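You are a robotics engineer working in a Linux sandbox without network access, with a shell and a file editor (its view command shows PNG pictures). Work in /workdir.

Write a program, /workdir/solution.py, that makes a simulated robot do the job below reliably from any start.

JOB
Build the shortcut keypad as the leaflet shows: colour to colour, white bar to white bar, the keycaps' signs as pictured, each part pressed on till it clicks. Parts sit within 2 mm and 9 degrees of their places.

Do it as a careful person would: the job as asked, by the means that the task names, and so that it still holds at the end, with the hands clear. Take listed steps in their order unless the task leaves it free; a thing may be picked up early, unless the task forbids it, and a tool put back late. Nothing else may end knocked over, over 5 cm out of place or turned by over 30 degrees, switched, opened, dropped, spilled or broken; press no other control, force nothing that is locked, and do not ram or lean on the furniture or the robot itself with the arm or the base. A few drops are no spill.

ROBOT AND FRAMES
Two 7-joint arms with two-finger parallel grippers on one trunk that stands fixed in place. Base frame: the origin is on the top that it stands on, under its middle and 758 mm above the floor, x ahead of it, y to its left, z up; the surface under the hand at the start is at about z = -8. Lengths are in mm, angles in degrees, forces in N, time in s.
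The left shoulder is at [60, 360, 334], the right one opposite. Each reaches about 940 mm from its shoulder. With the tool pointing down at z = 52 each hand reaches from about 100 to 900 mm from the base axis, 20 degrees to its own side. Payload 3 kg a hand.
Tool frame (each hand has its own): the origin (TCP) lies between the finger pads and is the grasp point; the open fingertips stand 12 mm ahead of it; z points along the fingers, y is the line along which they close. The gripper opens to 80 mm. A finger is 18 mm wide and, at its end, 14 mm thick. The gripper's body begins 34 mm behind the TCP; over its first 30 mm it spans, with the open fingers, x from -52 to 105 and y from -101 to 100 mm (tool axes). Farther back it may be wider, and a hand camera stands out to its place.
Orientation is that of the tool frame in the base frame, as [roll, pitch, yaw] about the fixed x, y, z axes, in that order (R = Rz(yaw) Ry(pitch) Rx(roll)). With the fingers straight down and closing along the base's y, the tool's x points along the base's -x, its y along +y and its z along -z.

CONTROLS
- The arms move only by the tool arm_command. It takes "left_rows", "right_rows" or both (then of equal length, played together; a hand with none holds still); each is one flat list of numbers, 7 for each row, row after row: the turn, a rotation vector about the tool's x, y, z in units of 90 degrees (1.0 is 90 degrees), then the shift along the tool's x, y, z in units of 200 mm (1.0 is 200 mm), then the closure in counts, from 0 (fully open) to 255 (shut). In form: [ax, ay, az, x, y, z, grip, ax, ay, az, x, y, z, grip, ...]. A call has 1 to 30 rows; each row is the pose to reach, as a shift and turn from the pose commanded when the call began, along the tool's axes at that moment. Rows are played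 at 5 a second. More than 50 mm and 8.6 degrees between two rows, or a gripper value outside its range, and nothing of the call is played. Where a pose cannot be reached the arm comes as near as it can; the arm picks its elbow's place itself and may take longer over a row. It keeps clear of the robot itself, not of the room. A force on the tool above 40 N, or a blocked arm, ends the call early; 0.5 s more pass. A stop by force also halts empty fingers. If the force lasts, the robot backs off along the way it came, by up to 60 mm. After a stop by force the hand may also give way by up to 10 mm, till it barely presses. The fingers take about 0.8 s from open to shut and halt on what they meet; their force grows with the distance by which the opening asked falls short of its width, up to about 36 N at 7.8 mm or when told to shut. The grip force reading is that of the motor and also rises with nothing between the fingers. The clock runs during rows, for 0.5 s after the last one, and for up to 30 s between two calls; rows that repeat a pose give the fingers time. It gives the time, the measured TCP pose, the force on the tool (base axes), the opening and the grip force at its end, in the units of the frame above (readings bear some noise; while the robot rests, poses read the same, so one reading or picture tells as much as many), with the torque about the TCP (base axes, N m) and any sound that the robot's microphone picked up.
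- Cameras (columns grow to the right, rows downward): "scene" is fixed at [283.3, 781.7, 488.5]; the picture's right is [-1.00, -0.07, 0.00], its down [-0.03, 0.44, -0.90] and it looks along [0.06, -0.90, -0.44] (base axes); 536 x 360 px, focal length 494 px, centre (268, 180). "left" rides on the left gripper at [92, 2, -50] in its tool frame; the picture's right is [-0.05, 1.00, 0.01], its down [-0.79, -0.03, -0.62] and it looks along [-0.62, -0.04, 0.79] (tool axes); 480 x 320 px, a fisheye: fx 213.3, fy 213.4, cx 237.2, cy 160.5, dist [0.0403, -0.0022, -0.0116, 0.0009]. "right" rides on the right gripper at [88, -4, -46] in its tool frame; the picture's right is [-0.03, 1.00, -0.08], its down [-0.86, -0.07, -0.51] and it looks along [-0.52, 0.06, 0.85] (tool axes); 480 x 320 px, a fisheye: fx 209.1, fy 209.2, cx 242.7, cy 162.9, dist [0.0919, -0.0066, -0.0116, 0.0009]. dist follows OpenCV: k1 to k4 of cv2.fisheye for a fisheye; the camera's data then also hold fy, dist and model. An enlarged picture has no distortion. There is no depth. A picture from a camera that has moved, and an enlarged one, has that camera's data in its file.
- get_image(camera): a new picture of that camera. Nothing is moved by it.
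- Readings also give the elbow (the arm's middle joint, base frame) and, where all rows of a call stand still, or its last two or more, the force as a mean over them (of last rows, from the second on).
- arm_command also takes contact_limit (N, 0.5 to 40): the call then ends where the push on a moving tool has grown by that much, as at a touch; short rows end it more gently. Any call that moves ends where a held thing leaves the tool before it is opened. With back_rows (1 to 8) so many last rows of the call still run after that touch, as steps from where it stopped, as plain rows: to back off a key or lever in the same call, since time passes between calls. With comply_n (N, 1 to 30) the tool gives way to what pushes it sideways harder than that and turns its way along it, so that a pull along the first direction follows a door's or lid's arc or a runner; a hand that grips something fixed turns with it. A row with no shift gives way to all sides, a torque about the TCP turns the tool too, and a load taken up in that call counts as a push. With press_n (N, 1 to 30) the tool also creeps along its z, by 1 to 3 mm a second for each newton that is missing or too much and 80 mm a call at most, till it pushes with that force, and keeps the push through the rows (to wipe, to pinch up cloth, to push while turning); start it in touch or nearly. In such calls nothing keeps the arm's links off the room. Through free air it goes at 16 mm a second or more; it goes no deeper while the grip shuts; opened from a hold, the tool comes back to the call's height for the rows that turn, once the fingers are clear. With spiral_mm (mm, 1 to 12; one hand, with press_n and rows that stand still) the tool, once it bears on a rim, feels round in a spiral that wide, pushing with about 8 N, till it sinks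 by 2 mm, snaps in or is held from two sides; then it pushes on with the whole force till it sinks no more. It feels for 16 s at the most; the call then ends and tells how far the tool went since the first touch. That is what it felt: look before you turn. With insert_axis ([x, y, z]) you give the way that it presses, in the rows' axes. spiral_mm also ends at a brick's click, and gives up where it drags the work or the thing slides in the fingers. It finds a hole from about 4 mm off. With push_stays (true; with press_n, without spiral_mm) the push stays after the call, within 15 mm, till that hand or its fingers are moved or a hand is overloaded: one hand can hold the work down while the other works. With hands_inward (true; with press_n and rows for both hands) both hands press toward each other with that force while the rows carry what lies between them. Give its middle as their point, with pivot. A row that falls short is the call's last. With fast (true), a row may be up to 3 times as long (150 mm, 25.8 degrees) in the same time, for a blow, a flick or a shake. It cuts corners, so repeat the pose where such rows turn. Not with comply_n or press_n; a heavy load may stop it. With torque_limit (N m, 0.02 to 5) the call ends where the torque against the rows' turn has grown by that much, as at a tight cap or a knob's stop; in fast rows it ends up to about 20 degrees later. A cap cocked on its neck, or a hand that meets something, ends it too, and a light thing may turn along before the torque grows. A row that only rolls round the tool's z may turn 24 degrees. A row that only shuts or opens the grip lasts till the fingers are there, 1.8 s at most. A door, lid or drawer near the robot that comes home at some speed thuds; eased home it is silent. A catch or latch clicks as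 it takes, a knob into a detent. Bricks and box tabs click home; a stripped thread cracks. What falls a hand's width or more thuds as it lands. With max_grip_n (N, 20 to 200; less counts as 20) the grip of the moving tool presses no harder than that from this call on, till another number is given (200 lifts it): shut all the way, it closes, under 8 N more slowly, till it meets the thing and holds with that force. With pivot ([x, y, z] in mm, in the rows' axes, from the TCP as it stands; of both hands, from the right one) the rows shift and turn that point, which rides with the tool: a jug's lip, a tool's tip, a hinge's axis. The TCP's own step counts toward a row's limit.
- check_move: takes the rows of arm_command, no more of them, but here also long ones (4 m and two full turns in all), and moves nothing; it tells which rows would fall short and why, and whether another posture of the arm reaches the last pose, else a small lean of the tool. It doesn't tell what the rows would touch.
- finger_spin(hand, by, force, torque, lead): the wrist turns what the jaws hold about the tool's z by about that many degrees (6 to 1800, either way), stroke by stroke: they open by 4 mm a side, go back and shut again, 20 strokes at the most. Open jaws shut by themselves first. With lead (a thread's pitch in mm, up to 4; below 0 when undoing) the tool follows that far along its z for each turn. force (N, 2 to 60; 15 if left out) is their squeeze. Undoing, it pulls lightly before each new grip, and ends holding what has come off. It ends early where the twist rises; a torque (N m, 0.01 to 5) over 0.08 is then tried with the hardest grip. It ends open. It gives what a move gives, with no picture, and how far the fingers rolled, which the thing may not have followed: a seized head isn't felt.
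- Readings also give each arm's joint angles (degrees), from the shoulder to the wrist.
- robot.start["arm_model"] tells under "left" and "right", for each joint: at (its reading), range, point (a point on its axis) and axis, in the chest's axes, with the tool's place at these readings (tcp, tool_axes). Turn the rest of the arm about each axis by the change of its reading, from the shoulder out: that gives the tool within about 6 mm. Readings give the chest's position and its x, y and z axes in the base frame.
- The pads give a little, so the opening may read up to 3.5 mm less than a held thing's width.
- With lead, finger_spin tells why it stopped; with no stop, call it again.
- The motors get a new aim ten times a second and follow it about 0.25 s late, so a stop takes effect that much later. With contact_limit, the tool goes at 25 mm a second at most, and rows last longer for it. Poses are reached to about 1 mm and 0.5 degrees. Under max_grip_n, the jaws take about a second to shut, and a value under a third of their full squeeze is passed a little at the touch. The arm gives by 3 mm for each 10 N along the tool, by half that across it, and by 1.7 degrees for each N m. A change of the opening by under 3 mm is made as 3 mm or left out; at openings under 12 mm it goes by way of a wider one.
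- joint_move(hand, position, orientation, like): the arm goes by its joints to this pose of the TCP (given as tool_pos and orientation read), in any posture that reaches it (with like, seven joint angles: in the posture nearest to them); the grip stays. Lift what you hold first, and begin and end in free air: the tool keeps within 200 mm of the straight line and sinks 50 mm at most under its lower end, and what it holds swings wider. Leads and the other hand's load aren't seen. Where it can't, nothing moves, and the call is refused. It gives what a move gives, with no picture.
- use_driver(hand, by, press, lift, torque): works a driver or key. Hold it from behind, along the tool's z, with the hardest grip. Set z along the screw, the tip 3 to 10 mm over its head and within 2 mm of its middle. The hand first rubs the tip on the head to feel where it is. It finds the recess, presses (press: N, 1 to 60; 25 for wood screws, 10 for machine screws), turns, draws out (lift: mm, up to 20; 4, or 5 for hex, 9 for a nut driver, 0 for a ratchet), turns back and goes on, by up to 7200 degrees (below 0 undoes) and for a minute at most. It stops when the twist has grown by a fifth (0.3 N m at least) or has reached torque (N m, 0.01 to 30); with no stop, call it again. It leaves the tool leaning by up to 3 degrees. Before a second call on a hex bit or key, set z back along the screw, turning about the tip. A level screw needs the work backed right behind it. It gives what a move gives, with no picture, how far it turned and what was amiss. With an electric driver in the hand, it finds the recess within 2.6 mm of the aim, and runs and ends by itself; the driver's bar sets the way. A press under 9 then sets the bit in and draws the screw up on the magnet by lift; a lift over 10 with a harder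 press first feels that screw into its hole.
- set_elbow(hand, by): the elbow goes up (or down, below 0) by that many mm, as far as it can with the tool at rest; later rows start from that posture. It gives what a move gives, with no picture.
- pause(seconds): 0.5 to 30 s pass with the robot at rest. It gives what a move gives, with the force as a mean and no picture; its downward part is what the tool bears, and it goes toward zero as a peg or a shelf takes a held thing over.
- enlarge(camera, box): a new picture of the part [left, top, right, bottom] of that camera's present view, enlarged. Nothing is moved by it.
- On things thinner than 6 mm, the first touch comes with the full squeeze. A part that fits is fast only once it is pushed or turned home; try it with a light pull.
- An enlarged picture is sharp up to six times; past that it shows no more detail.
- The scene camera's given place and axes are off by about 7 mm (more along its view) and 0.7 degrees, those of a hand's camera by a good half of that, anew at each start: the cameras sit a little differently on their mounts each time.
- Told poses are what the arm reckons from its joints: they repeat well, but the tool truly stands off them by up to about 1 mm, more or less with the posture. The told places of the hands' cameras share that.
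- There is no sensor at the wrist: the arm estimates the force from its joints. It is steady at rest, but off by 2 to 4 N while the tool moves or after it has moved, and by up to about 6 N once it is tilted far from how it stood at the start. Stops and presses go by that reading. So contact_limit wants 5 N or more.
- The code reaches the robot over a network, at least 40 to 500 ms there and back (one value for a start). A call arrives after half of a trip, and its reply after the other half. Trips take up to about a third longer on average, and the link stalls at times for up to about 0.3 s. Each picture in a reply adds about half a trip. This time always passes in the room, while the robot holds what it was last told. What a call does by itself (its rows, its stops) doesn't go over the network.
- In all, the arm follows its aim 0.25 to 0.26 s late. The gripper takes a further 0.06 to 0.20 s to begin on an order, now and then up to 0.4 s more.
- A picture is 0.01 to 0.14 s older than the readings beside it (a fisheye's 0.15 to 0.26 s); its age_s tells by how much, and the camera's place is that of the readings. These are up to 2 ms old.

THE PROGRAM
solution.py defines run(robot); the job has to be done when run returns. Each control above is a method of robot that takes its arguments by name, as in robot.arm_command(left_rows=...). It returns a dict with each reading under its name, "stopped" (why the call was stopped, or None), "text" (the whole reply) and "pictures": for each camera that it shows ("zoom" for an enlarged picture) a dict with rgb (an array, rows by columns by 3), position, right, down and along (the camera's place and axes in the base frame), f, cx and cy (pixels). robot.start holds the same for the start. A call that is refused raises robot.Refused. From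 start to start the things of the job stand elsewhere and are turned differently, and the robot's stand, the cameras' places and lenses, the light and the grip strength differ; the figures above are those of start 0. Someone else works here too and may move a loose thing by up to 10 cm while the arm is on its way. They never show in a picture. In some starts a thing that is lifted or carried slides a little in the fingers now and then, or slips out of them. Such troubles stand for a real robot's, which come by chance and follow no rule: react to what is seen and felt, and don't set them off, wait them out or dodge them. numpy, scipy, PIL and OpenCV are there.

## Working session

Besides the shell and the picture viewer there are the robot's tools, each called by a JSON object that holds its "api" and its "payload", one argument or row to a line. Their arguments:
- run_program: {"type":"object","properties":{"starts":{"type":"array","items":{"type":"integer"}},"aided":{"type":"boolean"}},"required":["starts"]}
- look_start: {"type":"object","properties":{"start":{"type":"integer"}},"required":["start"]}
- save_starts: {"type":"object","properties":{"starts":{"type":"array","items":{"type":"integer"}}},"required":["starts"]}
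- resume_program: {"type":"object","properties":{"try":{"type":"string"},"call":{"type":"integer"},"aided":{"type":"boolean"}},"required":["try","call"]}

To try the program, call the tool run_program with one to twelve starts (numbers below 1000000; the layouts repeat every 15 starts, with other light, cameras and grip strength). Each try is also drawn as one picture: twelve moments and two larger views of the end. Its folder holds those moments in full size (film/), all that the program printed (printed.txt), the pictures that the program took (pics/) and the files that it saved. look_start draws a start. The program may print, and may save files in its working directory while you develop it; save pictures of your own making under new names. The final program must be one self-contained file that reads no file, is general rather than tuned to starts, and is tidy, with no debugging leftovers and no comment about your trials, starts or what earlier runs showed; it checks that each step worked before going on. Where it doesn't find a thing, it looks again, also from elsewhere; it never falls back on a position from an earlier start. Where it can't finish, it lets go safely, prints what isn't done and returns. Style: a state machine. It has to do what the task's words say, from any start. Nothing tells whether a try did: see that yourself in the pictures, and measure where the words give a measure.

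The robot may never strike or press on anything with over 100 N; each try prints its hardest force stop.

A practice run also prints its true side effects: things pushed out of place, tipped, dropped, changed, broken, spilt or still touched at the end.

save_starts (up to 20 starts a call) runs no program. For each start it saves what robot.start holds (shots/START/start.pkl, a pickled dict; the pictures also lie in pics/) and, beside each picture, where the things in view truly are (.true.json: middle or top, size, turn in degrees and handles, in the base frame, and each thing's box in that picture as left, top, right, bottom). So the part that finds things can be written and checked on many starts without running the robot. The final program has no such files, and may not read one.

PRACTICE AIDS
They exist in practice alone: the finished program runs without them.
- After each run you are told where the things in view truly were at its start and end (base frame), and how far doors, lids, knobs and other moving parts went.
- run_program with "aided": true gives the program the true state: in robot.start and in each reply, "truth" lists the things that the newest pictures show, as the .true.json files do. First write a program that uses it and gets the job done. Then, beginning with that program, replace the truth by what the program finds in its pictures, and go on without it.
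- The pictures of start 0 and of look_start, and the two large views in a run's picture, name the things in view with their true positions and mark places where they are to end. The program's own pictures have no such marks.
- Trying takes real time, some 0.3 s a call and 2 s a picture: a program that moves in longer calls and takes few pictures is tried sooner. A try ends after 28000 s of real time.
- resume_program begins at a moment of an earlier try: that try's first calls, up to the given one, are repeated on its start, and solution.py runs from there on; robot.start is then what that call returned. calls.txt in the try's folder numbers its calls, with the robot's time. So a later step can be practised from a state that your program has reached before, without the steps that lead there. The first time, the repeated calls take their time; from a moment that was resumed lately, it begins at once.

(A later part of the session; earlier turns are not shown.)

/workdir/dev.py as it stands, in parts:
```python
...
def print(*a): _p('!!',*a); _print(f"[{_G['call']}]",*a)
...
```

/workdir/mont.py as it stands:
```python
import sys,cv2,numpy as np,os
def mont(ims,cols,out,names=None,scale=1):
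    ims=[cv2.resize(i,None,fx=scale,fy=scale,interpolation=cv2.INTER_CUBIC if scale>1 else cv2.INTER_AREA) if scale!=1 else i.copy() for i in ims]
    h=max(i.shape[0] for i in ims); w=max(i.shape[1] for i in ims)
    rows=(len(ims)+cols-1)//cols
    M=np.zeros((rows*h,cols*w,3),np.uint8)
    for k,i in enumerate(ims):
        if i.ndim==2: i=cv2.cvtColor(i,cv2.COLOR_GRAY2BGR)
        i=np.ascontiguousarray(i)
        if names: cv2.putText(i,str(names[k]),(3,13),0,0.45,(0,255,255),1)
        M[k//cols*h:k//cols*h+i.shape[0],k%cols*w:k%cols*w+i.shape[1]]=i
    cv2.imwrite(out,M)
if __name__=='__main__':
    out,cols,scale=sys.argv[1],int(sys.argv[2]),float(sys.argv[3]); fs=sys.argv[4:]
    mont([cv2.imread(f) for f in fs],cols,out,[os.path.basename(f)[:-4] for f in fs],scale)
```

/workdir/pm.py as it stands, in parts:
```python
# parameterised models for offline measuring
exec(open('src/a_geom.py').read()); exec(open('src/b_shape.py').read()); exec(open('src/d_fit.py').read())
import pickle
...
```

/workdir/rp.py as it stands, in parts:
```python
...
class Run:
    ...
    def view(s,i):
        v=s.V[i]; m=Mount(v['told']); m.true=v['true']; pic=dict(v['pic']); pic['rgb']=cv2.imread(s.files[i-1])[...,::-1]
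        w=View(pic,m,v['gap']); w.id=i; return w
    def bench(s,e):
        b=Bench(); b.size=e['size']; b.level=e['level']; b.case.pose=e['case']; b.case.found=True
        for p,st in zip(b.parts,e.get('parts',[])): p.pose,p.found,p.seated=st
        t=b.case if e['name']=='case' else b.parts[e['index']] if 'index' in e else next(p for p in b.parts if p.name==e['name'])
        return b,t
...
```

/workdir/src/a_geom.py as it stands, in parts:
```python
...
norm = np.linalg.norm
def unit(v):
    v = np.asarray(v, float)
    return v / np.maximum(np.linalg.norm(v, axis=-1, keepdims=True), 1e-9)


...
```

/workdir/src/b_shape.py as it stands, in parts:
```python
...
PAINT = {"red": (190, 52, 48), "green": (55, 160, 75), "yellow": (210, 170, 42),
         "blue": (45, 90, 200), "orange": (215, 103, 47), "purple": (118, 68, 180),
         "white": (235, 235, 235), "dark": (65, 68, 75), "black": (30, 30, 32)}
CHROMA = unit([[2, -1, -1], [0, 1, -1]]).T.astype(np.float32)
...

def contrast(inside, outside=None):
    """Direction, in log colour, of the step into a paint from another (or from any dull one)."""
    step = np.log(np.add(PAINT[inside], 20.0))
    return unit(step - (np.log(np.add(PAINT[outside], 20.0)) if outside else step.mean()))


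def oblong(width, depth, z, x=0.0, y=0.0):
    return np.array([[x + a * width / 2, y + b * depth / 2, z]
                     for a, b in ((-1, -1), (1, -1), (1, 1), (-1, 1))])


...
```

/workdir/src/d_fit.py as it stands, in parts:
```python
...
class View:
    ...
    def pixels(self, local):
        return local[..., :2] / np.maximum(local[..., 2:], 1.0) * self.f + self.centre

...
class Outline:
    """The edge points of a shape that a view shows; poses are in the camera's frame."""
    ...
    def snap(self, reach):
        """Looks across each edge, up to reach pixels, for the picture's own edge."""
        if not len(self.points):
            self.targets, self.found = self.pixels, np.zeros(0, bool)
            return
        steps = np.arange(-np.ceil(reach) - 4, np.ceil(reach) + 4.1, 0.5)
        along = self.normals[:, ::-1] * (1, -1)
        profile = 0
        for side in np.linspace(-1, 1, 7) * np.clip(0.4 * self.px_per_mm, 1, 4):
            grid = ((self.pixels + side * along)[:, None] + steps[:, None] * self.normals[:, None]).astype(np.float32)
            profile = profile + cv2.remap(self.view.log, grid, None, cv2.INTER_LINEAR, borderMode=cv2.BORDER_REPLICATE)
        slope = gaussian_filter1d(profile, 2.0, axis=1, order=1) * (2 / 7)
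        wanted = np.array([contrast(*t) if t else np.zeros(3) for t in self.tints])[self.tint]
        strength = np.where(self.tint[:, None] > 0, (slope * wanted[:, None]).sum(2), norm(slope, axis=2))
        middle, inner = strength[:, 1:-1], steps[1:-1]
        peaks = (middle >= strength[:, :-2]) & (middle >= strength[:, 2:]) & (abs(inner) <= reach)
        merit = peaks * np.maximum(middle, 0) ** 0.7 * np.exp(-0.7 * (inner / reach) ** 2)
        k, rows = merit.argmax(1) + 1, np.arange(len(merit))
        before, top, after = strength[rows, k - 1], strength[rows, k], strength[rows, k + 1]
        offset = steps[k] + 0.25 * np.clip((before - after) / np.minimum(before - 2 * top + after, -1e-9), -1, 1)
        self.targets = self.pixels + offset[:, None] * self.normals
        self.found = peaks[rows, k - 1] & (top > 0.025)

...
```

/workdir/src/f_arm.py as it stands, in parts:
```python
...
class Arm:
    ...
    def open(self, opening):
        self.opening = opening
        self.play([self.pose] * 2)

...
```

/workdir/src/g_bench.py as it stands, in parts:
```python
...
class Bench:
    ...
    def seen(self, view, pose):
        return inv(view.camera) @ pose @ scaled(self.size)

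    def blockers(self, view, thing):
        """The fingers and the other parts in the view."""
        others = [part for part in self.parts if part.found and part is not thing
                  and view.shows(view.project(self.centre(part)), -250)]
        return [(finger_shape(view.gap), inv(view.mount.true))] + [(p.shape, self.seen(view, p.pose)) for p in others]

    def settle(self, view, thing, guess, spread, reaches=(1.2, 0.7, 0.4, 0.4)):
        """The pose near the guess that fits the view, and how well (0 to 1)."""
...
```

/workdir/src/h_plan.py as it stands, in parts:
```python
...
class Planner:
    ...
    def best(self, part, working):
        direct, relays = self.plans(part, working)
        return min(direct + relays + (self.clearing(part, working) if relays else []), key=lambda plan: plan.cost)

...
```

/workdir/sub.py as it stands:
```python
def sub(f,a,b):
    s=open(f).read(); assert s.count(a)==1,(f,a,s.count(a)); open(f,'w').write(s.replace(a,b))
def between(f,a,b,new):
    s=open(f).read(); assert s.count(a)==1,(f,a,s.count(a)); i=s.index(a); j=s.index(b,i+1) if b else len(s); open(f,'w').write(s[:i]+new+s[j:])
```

```bash
cd /workdir && f(){ grep -v -E "find v|PART" $1 | sed -e 's/  */ /g' | cut -c1-190; }; f runs/020_start15/log.txt | awk '/== prepare/{c++} c>=1' | head -9; echo; f runs/020_start16/log.txt | awk '/== calib/{c++} c>=1' | head -22; echo; f runs/020_start18/log.txt | awk '/== calib/{c++} c>=1' | head -18; echo; awk '/== prepare/{c++} c>=1' runs/020_start19/log.txt | sed -e 's/  */ /g' | cut -c1-150 | head -42; ls runs/020_start19/o*
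```

```text
== prepare call 50 t=63 real=69 left display
 PLAN cost 0.0 left yaw 0 rest None twist -69 radius 596 hand 71 fingers [50.08 7.8 ]
 check: left hand would fall short: row 4, 5 (row 4: joint 7 at its end (1 is at the shoulder); short by 16.0 mm and 78.0 degrees; another posture of the arm reaches the last pose)
== prepare call 51 t=63 real=70 left display
 PLAN cost 1.0 left yaw 0 rest None twist -159 radius 596 hand 86 fingers [28.61 19.49]
 check: left hand would fall short: row 4, 5, 6 (row 4: the arm would meet the other arm; short by 42.0 mm and 254.0 degrees; another posture of the arm reaches the last pose)
== prepare call 52 t=63 real=71 left display
 PLAN cost 1.0 left yaw 0 rest None twist 21 radius 596 hand 86 fingers [28.61 19.49]
== approach call 54 t=63 real=72 left display

== calibrate call 20 t=30 real=30 right 
 #22 12r [303.4, -149.7, 124.5] F [-1.5, 0.6, 1.9] gap 80.0 
 settle v9 case q=1.00 [ 304.15 -160.68 -1.94][ 0. 0.1 20.5] d [ 2.51 -5.84 -9.02][-0.3 -1. 0.8] 
 #25 11r [336.7, -143.9, 101.8] F [-1.2, 2.2, 2.5] gap 80.0 
 settle v10 case q=1.00 [ 298.1 -158. -2.47][ 0. 0.1 20.5] d [0. 0. 0.][ 0. 0. -0.] 
 #28 11r [287.9, -161.0, 81.1] F [-2.3, 0.5, 1.0] gap 80.0 
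 settle v11 case q=1.00 [ 301.05 -153.74 -0.87][-0.2 -0. 20.5] d [-0. -0. 0.][-0. 0. -0.] 
 #31 11r [278.1, -120.4, 72.9] F [-2.4, -1.6, 0.3] gap 80.0 
 settle v12 case q=1.00 [ 299. -161.74 -2.32][-0.2 0. 20.5] d [ 0. 0. -0.][-0. 0. -0.] 
 #34 11r [285.0, -165.8, 69.3] F [-1.5, 1.0, 2.1] gap 80.0 
 settle v13 case q=1.00 [ 295.51 -160.19 -1.76][-0.1 -0.1 20.5] d [ 0. -0. 0.][-0. -0. -0.] 
 #37 9r [282.0, -174.1, 88.1] F [-1.1, 0.8, -1.4] gap 80.0 
 settle v14 case q=1.00 [ 299.14 -161.84 -2.56][-0. -0.1 20.5] d [0. 0. 0.][-0. -0. 0.] 
 CAL 6 [ -1.9 2.58 -10.52][-0.1 -0.1 0.2] 0.9908550209008283 10.029873762295741
== survey call 38 t=56 real=45 right 
 check: right hand would fall short: row 3, 4 (row 3: the arm would meet the robot's body; short by 40.0 mm and 27.0 degrees; another posture of the arm reaches the last pose)
 check: right hand would fall short: row 4 (row 4: joint 2, 7 at its end (1 is at the shoulder); short by 27.0 mm and 101.0 degrees; another posture of the arm reaches the last pose)
 check: right hand would fall short: row 3 (row 3: the arm would meet the robot's body; short by 90.0 mm and 56.0 degrees; another posture of the arm reaches the last pose)
 check: right hand would fall short: row 2 (row 2: the arm would meet the robot's body; short by 13.0 mm and 8.0 degrees; another posture of the arm reaches the last pose)
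 check: right hand would fall short: row 4 (row 4: joint 4, 7 at its end (1 is at the shoulder); short by 37.0 mm and 149.0 degrees; another posture of the arm reaches the last pose)
 check: right hand would fall short: row 4 (row 4: joint 2, 7 at its end (1 is at the shoulder); short by 22.0 mm and 79.0 degrees; another posture of the arm reaches the last pose)
 check: right hand would fall short: row 3, 4 (row 3: the arm would meet the robot's body; short by 61.0 mm and 40.0 degrees; another posture of the arm reaches the last pose)

== calibrate call 21 t=30 real=37 right 
 check: right hand would fall short: row 3 (row 3: joint 2, 4 at its end (1 is at the shoulder); short by 11.0 mm and 2.0 degrees; another posture of the arm reaches the last pose)
 #24 12r [243.6, -183.4, 161.7] F [1.6, -1.8, 3.1] gap 80.0 
 settle v10 case q=0.74 [ 263.16 -208.56 10.89][ -0.3 0.1 100. ] d [-0.04 -0.07 -0.16][-0. 0.1 -0. ] 
 check: right hand would fall short: row 1 (row 1: the arm would meet the robot's body; short by 39.0 mm and 31.0 degrees; another posture of the arm reaches the last pose)
 check: right hand would fall short: row 1 (row 1: the arm would meet the robot's body; short by 25.0 mm and 27.0 degrees; another posture of the arm reaches the last pose)
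 #29 10r [288.7, -195.3, 197.2] F [-0.5, -0.3, 1.4] gap 80.0 
 settle v11 case q=0.93 [ 262.31 -205.64 9.64][ -0.2 -0.1 100. ] d [ 0.01 0.01 -0.06][-0.1 0. -0. ] 
 check: right hand would fall short: row 1 (row 1: joint 4 at its end (1 is at the shoulder); short by 29.0 mm and 15.0 degrees; another posture of the arm reaches the last pose)
 check: right hand would fall short: row 1 (row 1: joint 4 at its end (1 is at the shoulder); short by 33.0 mm and 21.0 degrees; another posture of the arm reaches the last pose)
 check: right hand would fall short: row 1 (row 1: joint 2, 4 at its end (1 is at the shoulder); short by 37.0 mm and 23.0 degrees; another posture of the arm reaches the last pose)
 #35 16r [241.6, -171.1, 86.6] F [-1.1, -0.3, 3.4] gap 80.0 
 settle v12 case q=0.89 [ 259. -204.42 8.94][ 0.1 0.3 100. ] d [ 0.01 -0.02 0.04][ 0.1 0.1 -0. ] 
 check: right hand would fall short: row 1 (row 1: joint 4 at its end (1 is at the shoulder); short by 12.0 mm and 16.0 degrees; another posture of the arm reaches the last pose)
 check: right hand would fall short: row 1 (row 1: joint 4 at its end (1 is at the shoulder); short by 20.0 mm and 19.0 degrees; another posture of the arm reaches the last pose)
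 #40 10r [270.7, -199.1, 125.8] F [-1.2, 1.8, 2.6] gap 80.0 
!! Setback in calibrate: the arm fell short of its pose
== recover call 40 t=52 real=48 right 

== prepare call 49 t=52 real=63 left display
 PLAN cost 1.0 left yaw 0 rest None twist 112 radius 673 hand 49 fingers [49.06 5.94]
== approach call 51 t=52 real=64 left display
 #52 10r [395.0, -249.0, 105.5] F [-1.1, 0.2, 0.5] gap 49.0 
 find v24 display q=0.98 [ 346.45 -249.29 21.91][-0. -0. 91.8] d [ 0.52 -0.97 -0.13][-0. -0. 0.] 
 #54 4r [346.9, -249.0, 54.8] F [-1.4, 1.1, 0.4] gap 49.0 
 find v25 display q=0.95 [ 345.83 -249.38 21.91][-0.1 -0.1 91.9] d [-0.07 0.62 -0. ][-0.1 -0. 0. ] 
== grip call 55 t=62 real=67 left display
 #56 3r [346.0, -249.6, 54.7] F [-0.6, 0.7, 0.6] gap 49.0 
 CENTRE 0.6 [ 345.79 -249.39 41.43] calls 1 first [1.11 0.39] left [ 0.21 -0.21]
 #57 10r {'contact_limit': 5} [345.7, -249.8, 41.4] F [-0.5, 0.4, 1.3] gap 49.0 
 #58 2r [345.7, -249.8, 41.4] F [-0.6, 0.3, 1.4] gap 39.4 
 #59 3r [345.4, -249.3, 64.1] F [-1.9, 0.7, -2.1] gap 39.4 
== carry call 59 t=69 real=72 left display
 #60 19r [249.8, 124.7, 63.2] F [-0.2, -0.7, -1.3] gap 39.4 
 find v26 case q=0.40 [228.8 91.04 18.57][ 0. -0. -29.8] d [-0.57 -0.14 -0.01][ 0. -0. -0.1] 
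!! Setback in carry: the case is not where it was
== recover call 61 t=73 real=77 left display
 #62 2r [249.7, 124.9, 64.2] F [0.2, -0.8, -1.2] gap 39.4 
== set_down call 62 t=74 real=77 left display
 #63 19r [344.1, -250.6, 47.1] F [-0.8, 0.5, -0.1] gap 39.4 
 #64 9r {'contact_limit': 5} [344.0, -250.4, 47.1] F [-0.5, 0.0, 0.2] gap 39.4 ['stopped in row 4 (left hand): the force on the tool changed by as muc
 #65 2r [344.0, -250.4, 47.1] F [-0.6, 0.2, 0.0] gap 39.4 
 #66 2r [344.0, -250.4, 47.1] F [-0.6, 0.2, -0.2] gap 49.4 
 #67 3r [343.8, -250.2, 63.8] F [-0.1, 0.6, -0.8] gap 49.4 
== find_case call 67 t=83 real=86 left display
 #69 14r [258.5, 6.4, 324.6] F [-0.5, 0.6, -0.3] gap 80.0 
 find v28 case q=1.00 [229.28 90.83 19.03][ -0. 0.1 -29.6] d [ 2.05 3.94 -46.79][-0. 0.1 12.4] 
 settle v28 case q=1.00 [229.29 90.82 19.03][ 0. 0.2 -29.6] d [ 0. 0. -0.][-0. 0.1 0. ] 
== prepare call 71 t=87 real=90 left display
 PLAN cost 1.0 left yaw 0 rest None twist 112 radius 673 hand 53 fingers [49.06 9.63]
== approach call 73 t=87 real=90 left display
 #74 14r [393.0, -248.0, 103.5] F [-0.8, 2.0, -0.2] gap 49.0 
 find v29 display q=0.28 [ 341.06 -250.22 28.7 ][ 0.1 -0.1 88.1] d [-0.19 3.05 1.09][-0. -0. -3.4] 
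!! Setback in approach: the display is not where it was
== recover call 75 t=91 real=92 left display
 #76 2r [393.0, -248.0, 103.6] F [-0.8, 2.0, -0.2] gap 49.0 
== survey call 76 t=92 real=93 left display
 #78 9r [350.9, -244.0, 303.6] F [-1.2, -0.1, 0.5] gap 80.0 
 find v31 display q=0.23 [ 315.22 -219.51 23.27][ 0. -0. 65.7] d [ -9.18 -17.59 0.7 ][ 0. -0. 65.7] 
 find v32 display q=0.17 [260.67 -69.75 23. ][ 0. -0. 147.2] d [-13.74 14.17 0.43][ 0. -0. 147.2] 
 find v33 display q=0.21 [ 332.49 -248.98 21.04][ 0. 0. 88.2] d [30.08 -1.06 -1.53][ 0. 0. 88.2] 
runs/020_start19/o004_scout_case.jpg
runs/020_start19/o009_calibrate_case.jpg
runs/020_start19/o010_calibrate_case.jpg
runs/020_start19/o011_calibrate_case.jpg
runs/020_start19/o012_calibrate_case.jpg
runs/020_start19/o013_calibrate_case.jpg
runs/020_start19/o024_approach_display.jpg
runs/020_start19/o025_approach_display.jpg
runs/020_start19/o026_carry_case.jpg
runs/020_start19/o028_find_case_case.jpg
runs/020_start19/o029_approach_display.jpg
runs/020_start19/o046_approach_display.jpg
runs/020_start19/o055_approach_display.jpg
```

```bash
cd /workdir && d=runs/020_start19; python mont.py v/a.jpg 2 1 $d/o025* $d/o026* $d/o029* $d/o046* && grep -E "^left_(joint|elbow)" -h $d/calls.txt | head -3; grep -E "#|CAL" runs/020_start15/log.txt | sed -e 's/  */ /g' | tail -14 | cut -c1-100; grep CAL runs/020_start19/log.txt; cat start0/pics/000_left.json | head -c 600
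```

```text
 CAL 4 [0.16 2.54 4.31][ 0.1 0. -0.2] 1.0154514130432462 11.35801482894652
 #39 14r [213.7, -141.1, 305.8] F [-1.1, -1.9, -1.3] gap 80.2 
 #55 16r [228.8, -216.4, 168.8] F [-3.6, -1.0, -0.8] gap 28.1 
 #56 2r [228.3, -216.9, 168.9] F [-2.7, -1.8, -1.5] gap 28.1 
 #59 8r [228.3, -216.9, 168.9] F [-2.8, -1.7, -1.5] gap 28.1 
 #60 2r [228.3, -216.9, 168.9] F [-2.7, -1.7, -1.4] gap 28.1 
 #63 8r [228.3, -216.9, 168.9] F [-2.6, -1.7, -1.3] gap 28.1 
 #64 2r [228.3, -216.9, 168.9] F [-2.6, -1.7, -1.5] gap 28.1 
 #67 8r [228.3, -216.9, 168.9] F [-2.6, -1.8, -1.4] gap 28.1 
 #68 2r [228.3, -216.9, 168.9] F [-2.6, -1.8, -1.5] gap 28.1 
 #71 8r [228.3, -216.9, 168.9] F [-2.6, -1.7, -1.4] gap 28.1 
 #72 2r [228.3, -216.9, 168.9] F [-2.7, -1.7, -1.3] gap 28.1 
 #73 2r [228.3, -216.9, 168.9] F [-2.6, -1.7, -1.4] gap 28.1 
 #74 9r [206.8, -32.4, 235.8] F [-1.5, -0.4, 0.1] gap 28.1 
   CAL 4 [ 3.06 -2.54 -6.01][ 0.6 -0.1  0. ] 0.9896759683617695 18.573389090275036
{"position": [482.0, 154.6, 389.3], "right": [0.0469, 0.9988, -0.0131], "down": [0.7856, -0.0287, 0.6181], "along": [0.6169, -0.0392, -0.786], "f": 213.3, "cx": 237.2, "cy": 160.5, "fy": 213.4, "dist": [0.0403, -0.0022, -0.0116, 0.0009], "model": "fisheye", "age_s": 0.222}
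```

View /workdir/v/a.jpg

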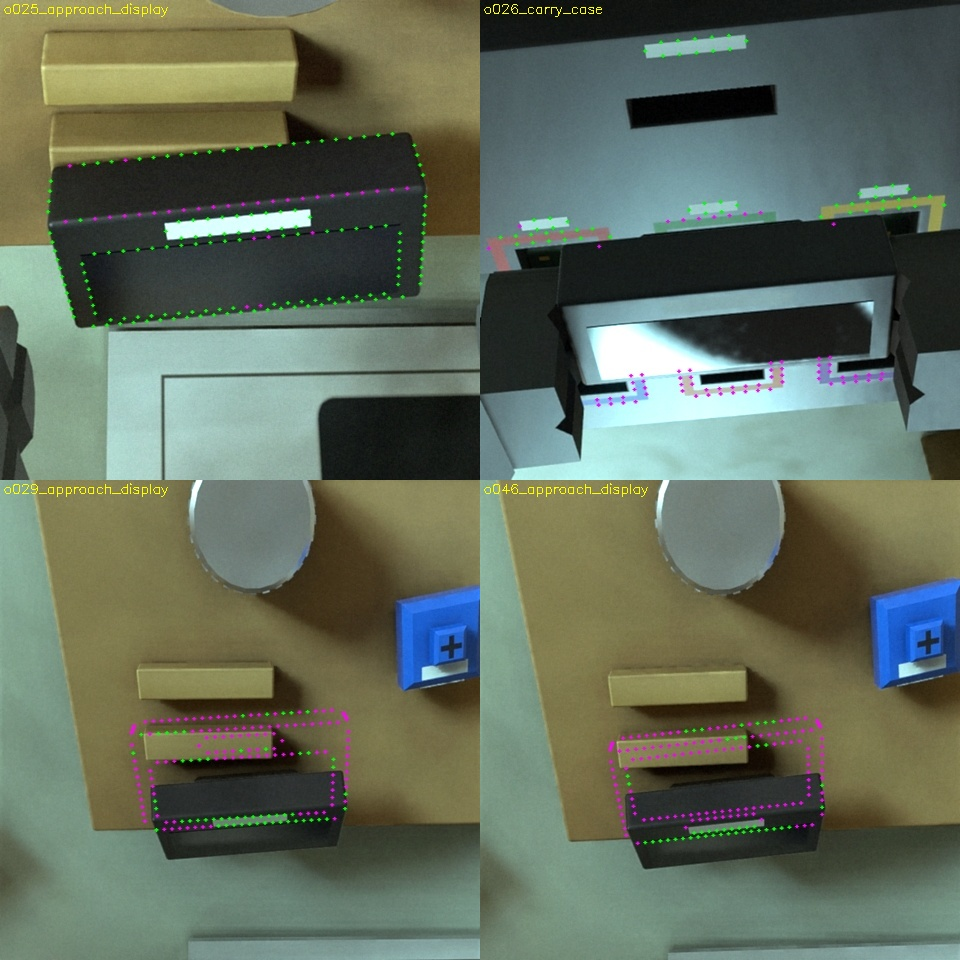

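```bash
cd /workdir && cat > t4.py <<'EOF'
exec(open('rp.py').read())
R=Run('020_start19')
e=[e for e in R.log if e['view']==26][0]
b,t=R.bench(e); v=R.view(26); p=b.seen(v,e['pose'])
o=Outline(v,t.shape,p,b.blockers(v,t)); o.snap(2)
for k,tn in enumerate(o.tints):
    m=o.tint==k
    if m.sum():
        def smp(d):
            c,r=np.rint(o.pixels[m]+d*o.normals[m]).astype(int).clip(0,479).T; return v.rgb[r,c].astype(float)
        print(tn,m.sum(),o.found[m].mean().round(2),np.median(smp(2.5),0),np.median(smp(-2.5),0),contrast(*tn))
for i in (10,11,12):
    e=[e for e in R.log if e['view']==i][-1]; b,t=R.bench(e); v=R.view(i); o=Outline(v,t.shape,b.seen(v,e['pose']),b.blockers(v,t))
    for k,tn in enumerate(o.tints):
        m=o.tint==k
        if m.sum() and tn[0] in('green','purple','blue'): print(i,tn,np.median(smp(3),0),np.median(smp(-3),0))
mont([R.view(i).rgb[...,::-1] for i in (26,10,11,12)],2,'v/a.jpg')
EOF
python t4.py
```

```text
('yellow', 'dark') 9 1.0 [90. 93. 51.] [54. 69. 70.] [ 0.75  0.58 -0.32]
('dark', 'yellow') 6 0.83 [53.5 65.5 66.5] [89.5 93.  49. ] [-0.75 -0.58  0.32]
('white', 'dark') 30 1.0 [ 94.  118.  117.5] [51.5 62.5 64.5] [0.6  0.58 0.54]
('green', 'dark') 7 0.0 [56. 93. 77.] [ 78. 104. 108.] [-0.17  0.99  0.  ]
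('red', 'dark') 9 1.0 [92. 69. 70.] [66. 81. 85.] [ 0.92 -0.2  -0.34]
('dark', 'red') 6 0.83 [67. 84. 88.] [90.5 70.  71. ] [-0.92  0.2   0.34]
('purple', 'dark') 9 0.22 [ 69.  76. 105.] [ 89. 116. 121.] [0.55 0.   0.84]
('dark', 'purple') 7 0.0 [ 79. 102. 108.] [ 68.  74. 106.] [-0.55  0.   -0.84]
('orange', 'dark') 15 0.0 [111. 115. 109.] [124. 165. 173.] [ 0.9   0.3  -0.31]
('dark', 'orange') 11 0.0 [120. 156. 163.] [115. 114. 105.] [-0.9  -0.3   0.31]
('blue', 'dark') 8 0.0 [ 80.  116.5 146.5] [117.5 157.5 165. ] [-0.3   0.25  0.92]
('dark', 'blue') 6 0.0 [111. 149. 157.] [ 80.5 118.  147. ] [ 0.3  -0.25 -0.92]
10 ('green', 'dark') [62.  99.5 84.5] [63.  96.  83.5]
10 ('purple', 'dark') [ 67.   68.  101.5] [ 74.5  91.  109. ]
10 ('blue', 'dark') [ 70.5 101.5 134.5] [ 85.5 115.5 142.5]
11 ('green', 'dark') [27.5 77.  40. ] [27.  33.  34.5]
11 ('purple', 'dark') [53. 39. 88.] [30.  34.5 36. ]
11 ('blue', 'dark') [ 35.5  67.5 120.5] [40.5 49.5 53. ]
12 ('green', 'dark') [24. 75. 37.] [27. 32. 35.]
12 ('purple', 'dark') [52. 36. 84.] [29.  33.  34.5]
12 ('blue', 'dark') [ 26.5  61.  119. ] [31.5 38.  42. ]
```

View /workdir/v/a.jpg

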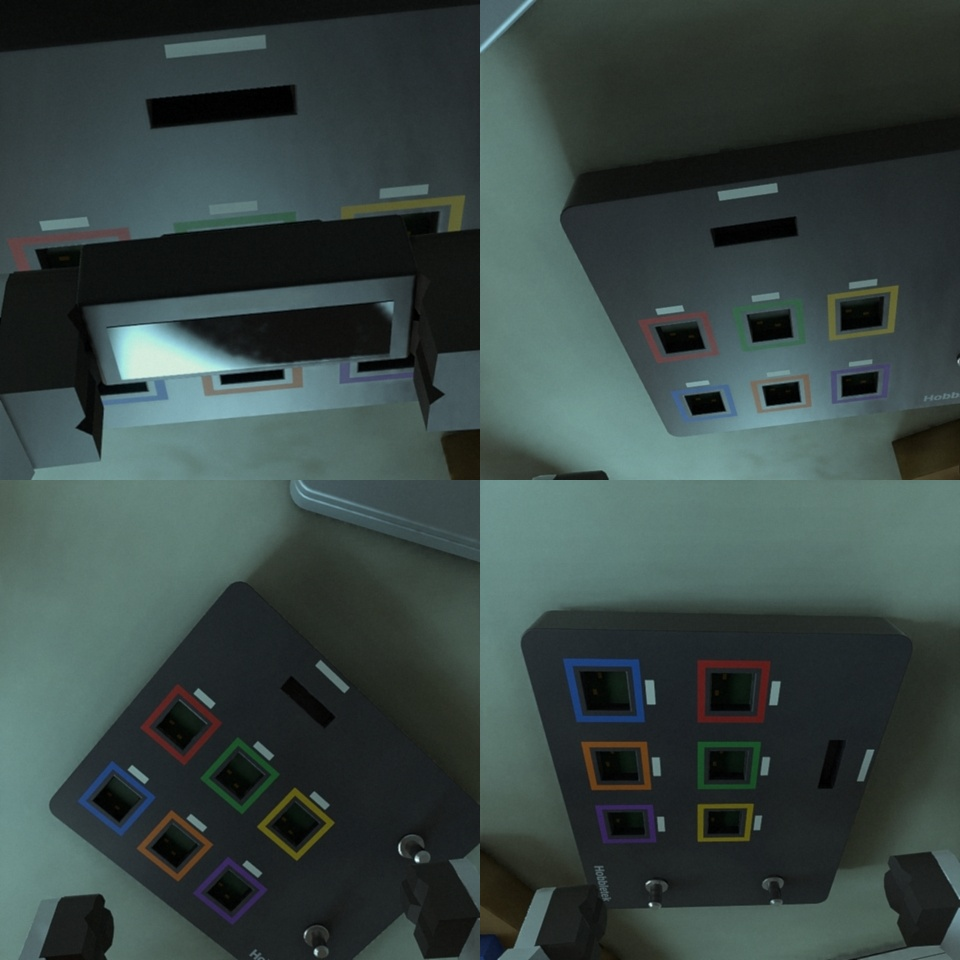

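```bash
cd /workdir && cat > t6.py <<'EOF'
# re-settle logged fits, summarise agreement
exec(open('rp.py').read())
from collections import defaultdict
S=defaultdict(list)
for d in sys.argv[1:]:
    R=Run(d); best={}
    for e in R.log:
        k=(e['view'],e['name'])
        if e['state']=='survey' and e['q']<.45: continue
        if k not in best or e['q']>best[k]['q']: best[k]=e
    for e in best.values():
        b,t=R.bench(e); v=R.view(e['view'])
        p,q=b.settle(v,t,e['pose'],(1,1,.03 if t is b.case else 1,.1,.1,1),(.5,.4,.4))
        S[e['state'],e['name'].split()[-1]].append((e['q'],q,norm((p-e['pose'])[:3,3])))
for k,v in sorted(S.items()):
    v=np.array(v); print(k,len(v),'old',v[:,0].min().round(2),v[:,0].mean().round(2),'new',v[:,1].min().round(2),v[:,1].mean().round(2),'moved',v[:,2].mean().round(2))
EOF
python - <<'EOF'
from sub import *
between('src/b_shape.py','def contrast(','def oblong','''def contrast(inside, outside="dark"):
    """Direction, in log colour, of the step into a paint from another; in hue if they have one, as glare leaves that."""
    step = np.log(np.add(PAINT[inside], 20.0) / np.add(PAINT[outside], 20.0))
    return unit(step - step.mean() if np.ptp(step) > 0.3 else step)


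''')
sub('src/b_shape.py','"dark": (65, 68, 75)','"dark": (68, 68, 70)')
sub('src/d_fit.py','''        strength = np.where(self.tint[:, None] > 0, (slope * wanted[:, None]).sum(2), norm(slope, axis=2))
''','''        steep = norm(slope, axis=2)
        strength = np.sqrt(steep * np.where(self.tint[:, None] > 0, (slope * wanted[:, None]).sum(2).clip(0), steep))
''')
sub('src/d_fit.py','np.maximum(middle, 0) ** 0.7','middle ** 0.7')
EOF
python t6.py 018_start17 020_start19 020_start16 020_start15 020_start18
```

```text
('align', 'case') 16 old 0.76 0.91 new 0.85 0.94 moved 0.02
('align', 'display') 2 old 0.93 0.93 new 0.93 0.93 moved 0.01
('align', 'keycap') 6 old 0.86 0.87 new 0.88 0.94 moved 0.41
('align', 'knob') 2 old 0.94 0.96 new 0.94 0.96 moved 0.01
('align', 'switch') 6 old 0.93 0.97 new 0.92 0.97 moved 0.13
('approach', 'display') 9 old 0.28 0.7 new 0.27 0.7 moved 0.04
('approach', 'keycap') 12 old 0.49 0.81 new 0.62 0.89 moved 0.21
('approach', 'knob') 4 old 0.5 0.79 new 0.5 0.8 moved 0.02
('approach', 'switch') 12 old 0.89 0.96 new 0.87 0.95 moved 0.1
('calibrate', 'case') 31 old 0.29 0.89 new 0.3 0.86 moved 0.03
('carry', 'case') 17 old 0.4 0.91 new 0.87 0.94 moved 0.02
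('carry', 'display') 2 old 0.92 0.95 new 0.92 0.94 moved 0.07
('carry', 'keycap') 6 old 0.8 0.89 new 0.86 0.94 moved 0.38
('carry', 'knob') 2 old 0.94 0.95 new 0.94 0.95 moved 0.0
('carry', 'switch') 6 old 0.93 0.97 new 0.9 0.95 moved 0.24
('check', 'case') 15 old 0.82 0.92 new 0.82 0.93 moved 0.02
('check', 'display') 1 old 0.92 0.92 new 0.94 0.94 moved 0.16
('check', 'keycap') 6 old 0.81 0.86 new 0.81 0.89 moved 0.19
('check', 'knob') 2 old 0.74 0.77 new 0.74 0.77 moved 0.01
('check', 'switch') 6 old 0.89 0.95 new 0.91 0.96 moved 0.1
('find_case', 'case') 1 old 1.0 1.0 new 1.0 1.0 moved 0.02
('scout', 'case') 6 old 0.1 0.84 new 0.08 0.83 moved 0.02
('survey', 'display') 7 old 0.46 0.7 new 0.46 0.7 moved 0.2
('survey', 'keycap') 30 old 0.45 0.75 new 0.24 0.77 moved 0.21
('survey', 'knob') 7 old 0.46 0.62 new 0.45 0.61 moved 0.08
('survey', 'switch') 33 old 0.46 0.75 new 0.34 0.69 moved 0.16
```

```bash
cd /workdir && sed -i 's/return unit(step - step.mean() if np.ptp(step) > 0.3 else step)/return unit(step if inside in ("white", "black") else step - step.mean())/' src/b_shape.py && python t6.py 018_start17 020_start19 020_start16 020_start15 020_start18 | grep -E "keycap|switch"; cat m2.py | head -40
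```

```text
('align', 'keycap') 6 old 0.86 0.87 new 0.88 0.93 moved 0.42
('align', 'switch') 6 old 0.93 0.97 new 0.94 0.97 moved 0.1
('approach', 'keycap') 12 old 0.49 0.81 new 0.47 0.87 moved 0.21
('approach', 'switch') 12 old 0.89 0.96 new 0.88 0.95 moved 0.1
('carry', 'keycap') 6 old 0.8 0.89 new 0.87 0.94 moved 0.38
('carry', 'switch') 6 old 0.93 0.97 new 0.94 0.98 moved 0.15
('check', 'keycap') 6 old 0.81 0.86 new 0.81 0.89 moved 0.18
('check', 'switch') 6 old 0.89 0.95 new 0.91 0.96 moved 0.11
('survey', 'keycap') 30 old 0.45 0.75 new 0.4 0.81 moved 0.21
('survey', 'switch') 33 old 0.46 0.75 new 0.48 0.79 moved 0.15
from pm import *
import functools,time
D=pickle.load(open('views13.pkl','rb')); told=np.eye(4); told[:3,:3]=D['R']; told[:3,3]=D['t']; M=Mount(told)
M.true,S=pickle.load(open('cal13.pkl','rb'))
def VS(tag): return [View(v['pic'],M,v['gap']) for v in D['V'] if v['tag']==tag]
out=[]; P=functools.partial
for tag,b,names in [('yellow key switch',P(switch,'yellow'),'w z0 z1 w2 z2 sw z3 sw2 z4 cs ct bw bh by pw fw f0 f1 fo ze'),('green keycap',P(cap,'green'),'w0 w1 h ze t0 t1 t2'),('volume knob2',knob,'r z1 r2 z2'),('display',display,'w d z0 z1 bw bh by sw sh sy ze'),
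   ('red keycap',P(cap,'red'),'sq'),('yellow keycap',P(cap,'yellow'),'pw ph px'),('blue keycap',P(cap,'blue'),'ml mw'),('orange keycap',P(cap,'orange'),'ml mw'),('purple keycap',P(cap,'purple'),'cr')]:
    V=VS(tag); t=D['T'][tag]; g=upright([*t['centre'][:2],17.3],t['yaw'])@scaled(S); sh=b()
    p=inv(V[0].camera)@g; sc,_,d=search(V[0],sh,[p],4,.3)[0]; g[:3,3]=V[0].on_level(V[0].project(g[:3,3]+[0,0,10])+d,27.3)-[0,0,10]
    po=lambda x:[inv(frame(x[4+3*i:7+3*i])@v.camera)@g@upright(x[:3],x[3]) for i,v in enumerate(V)]
    sp=np.r_[2,2,.5 if len(V)>1 and tag!='display' else .02,3,[.15]*3*len(V)]
    print(tag,sc); x=measure(V,b,names.split(),po,0*sp,sp,out); print('   ',(g@upright(x[:3],x[3]))[:3,3],t['centre'],x[3:])
mont(out[:12],4,'v/a.png')
out=[]
for v in VS('fingers'):
    im=cv2.resize(v.rgb[...,::-1],None,fx=1.6,fy=1.6)
    for sg in (-1,1):
        for y0,y1 in ((0,8.5),(8.5,14)):
            C=np.array([[x,sg*(v.gap/2+y),z] for x in(-9,9) for y in (y0,y1) for z in(-6,12)]); U=(v.pixels(apply(inv(M.true),C))+.5)*1.6
            for i in range(8):
                for j in (1,2,4):
                    if i^j>i: cv2.line(im,tuple(U[i].astype(int).tolist()),tuple(U[i^j].astype(int).tolist()),(0,255,0),1)
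    out.append(im[::-1,::-1])
mont(out,2,'v/b.png')
```

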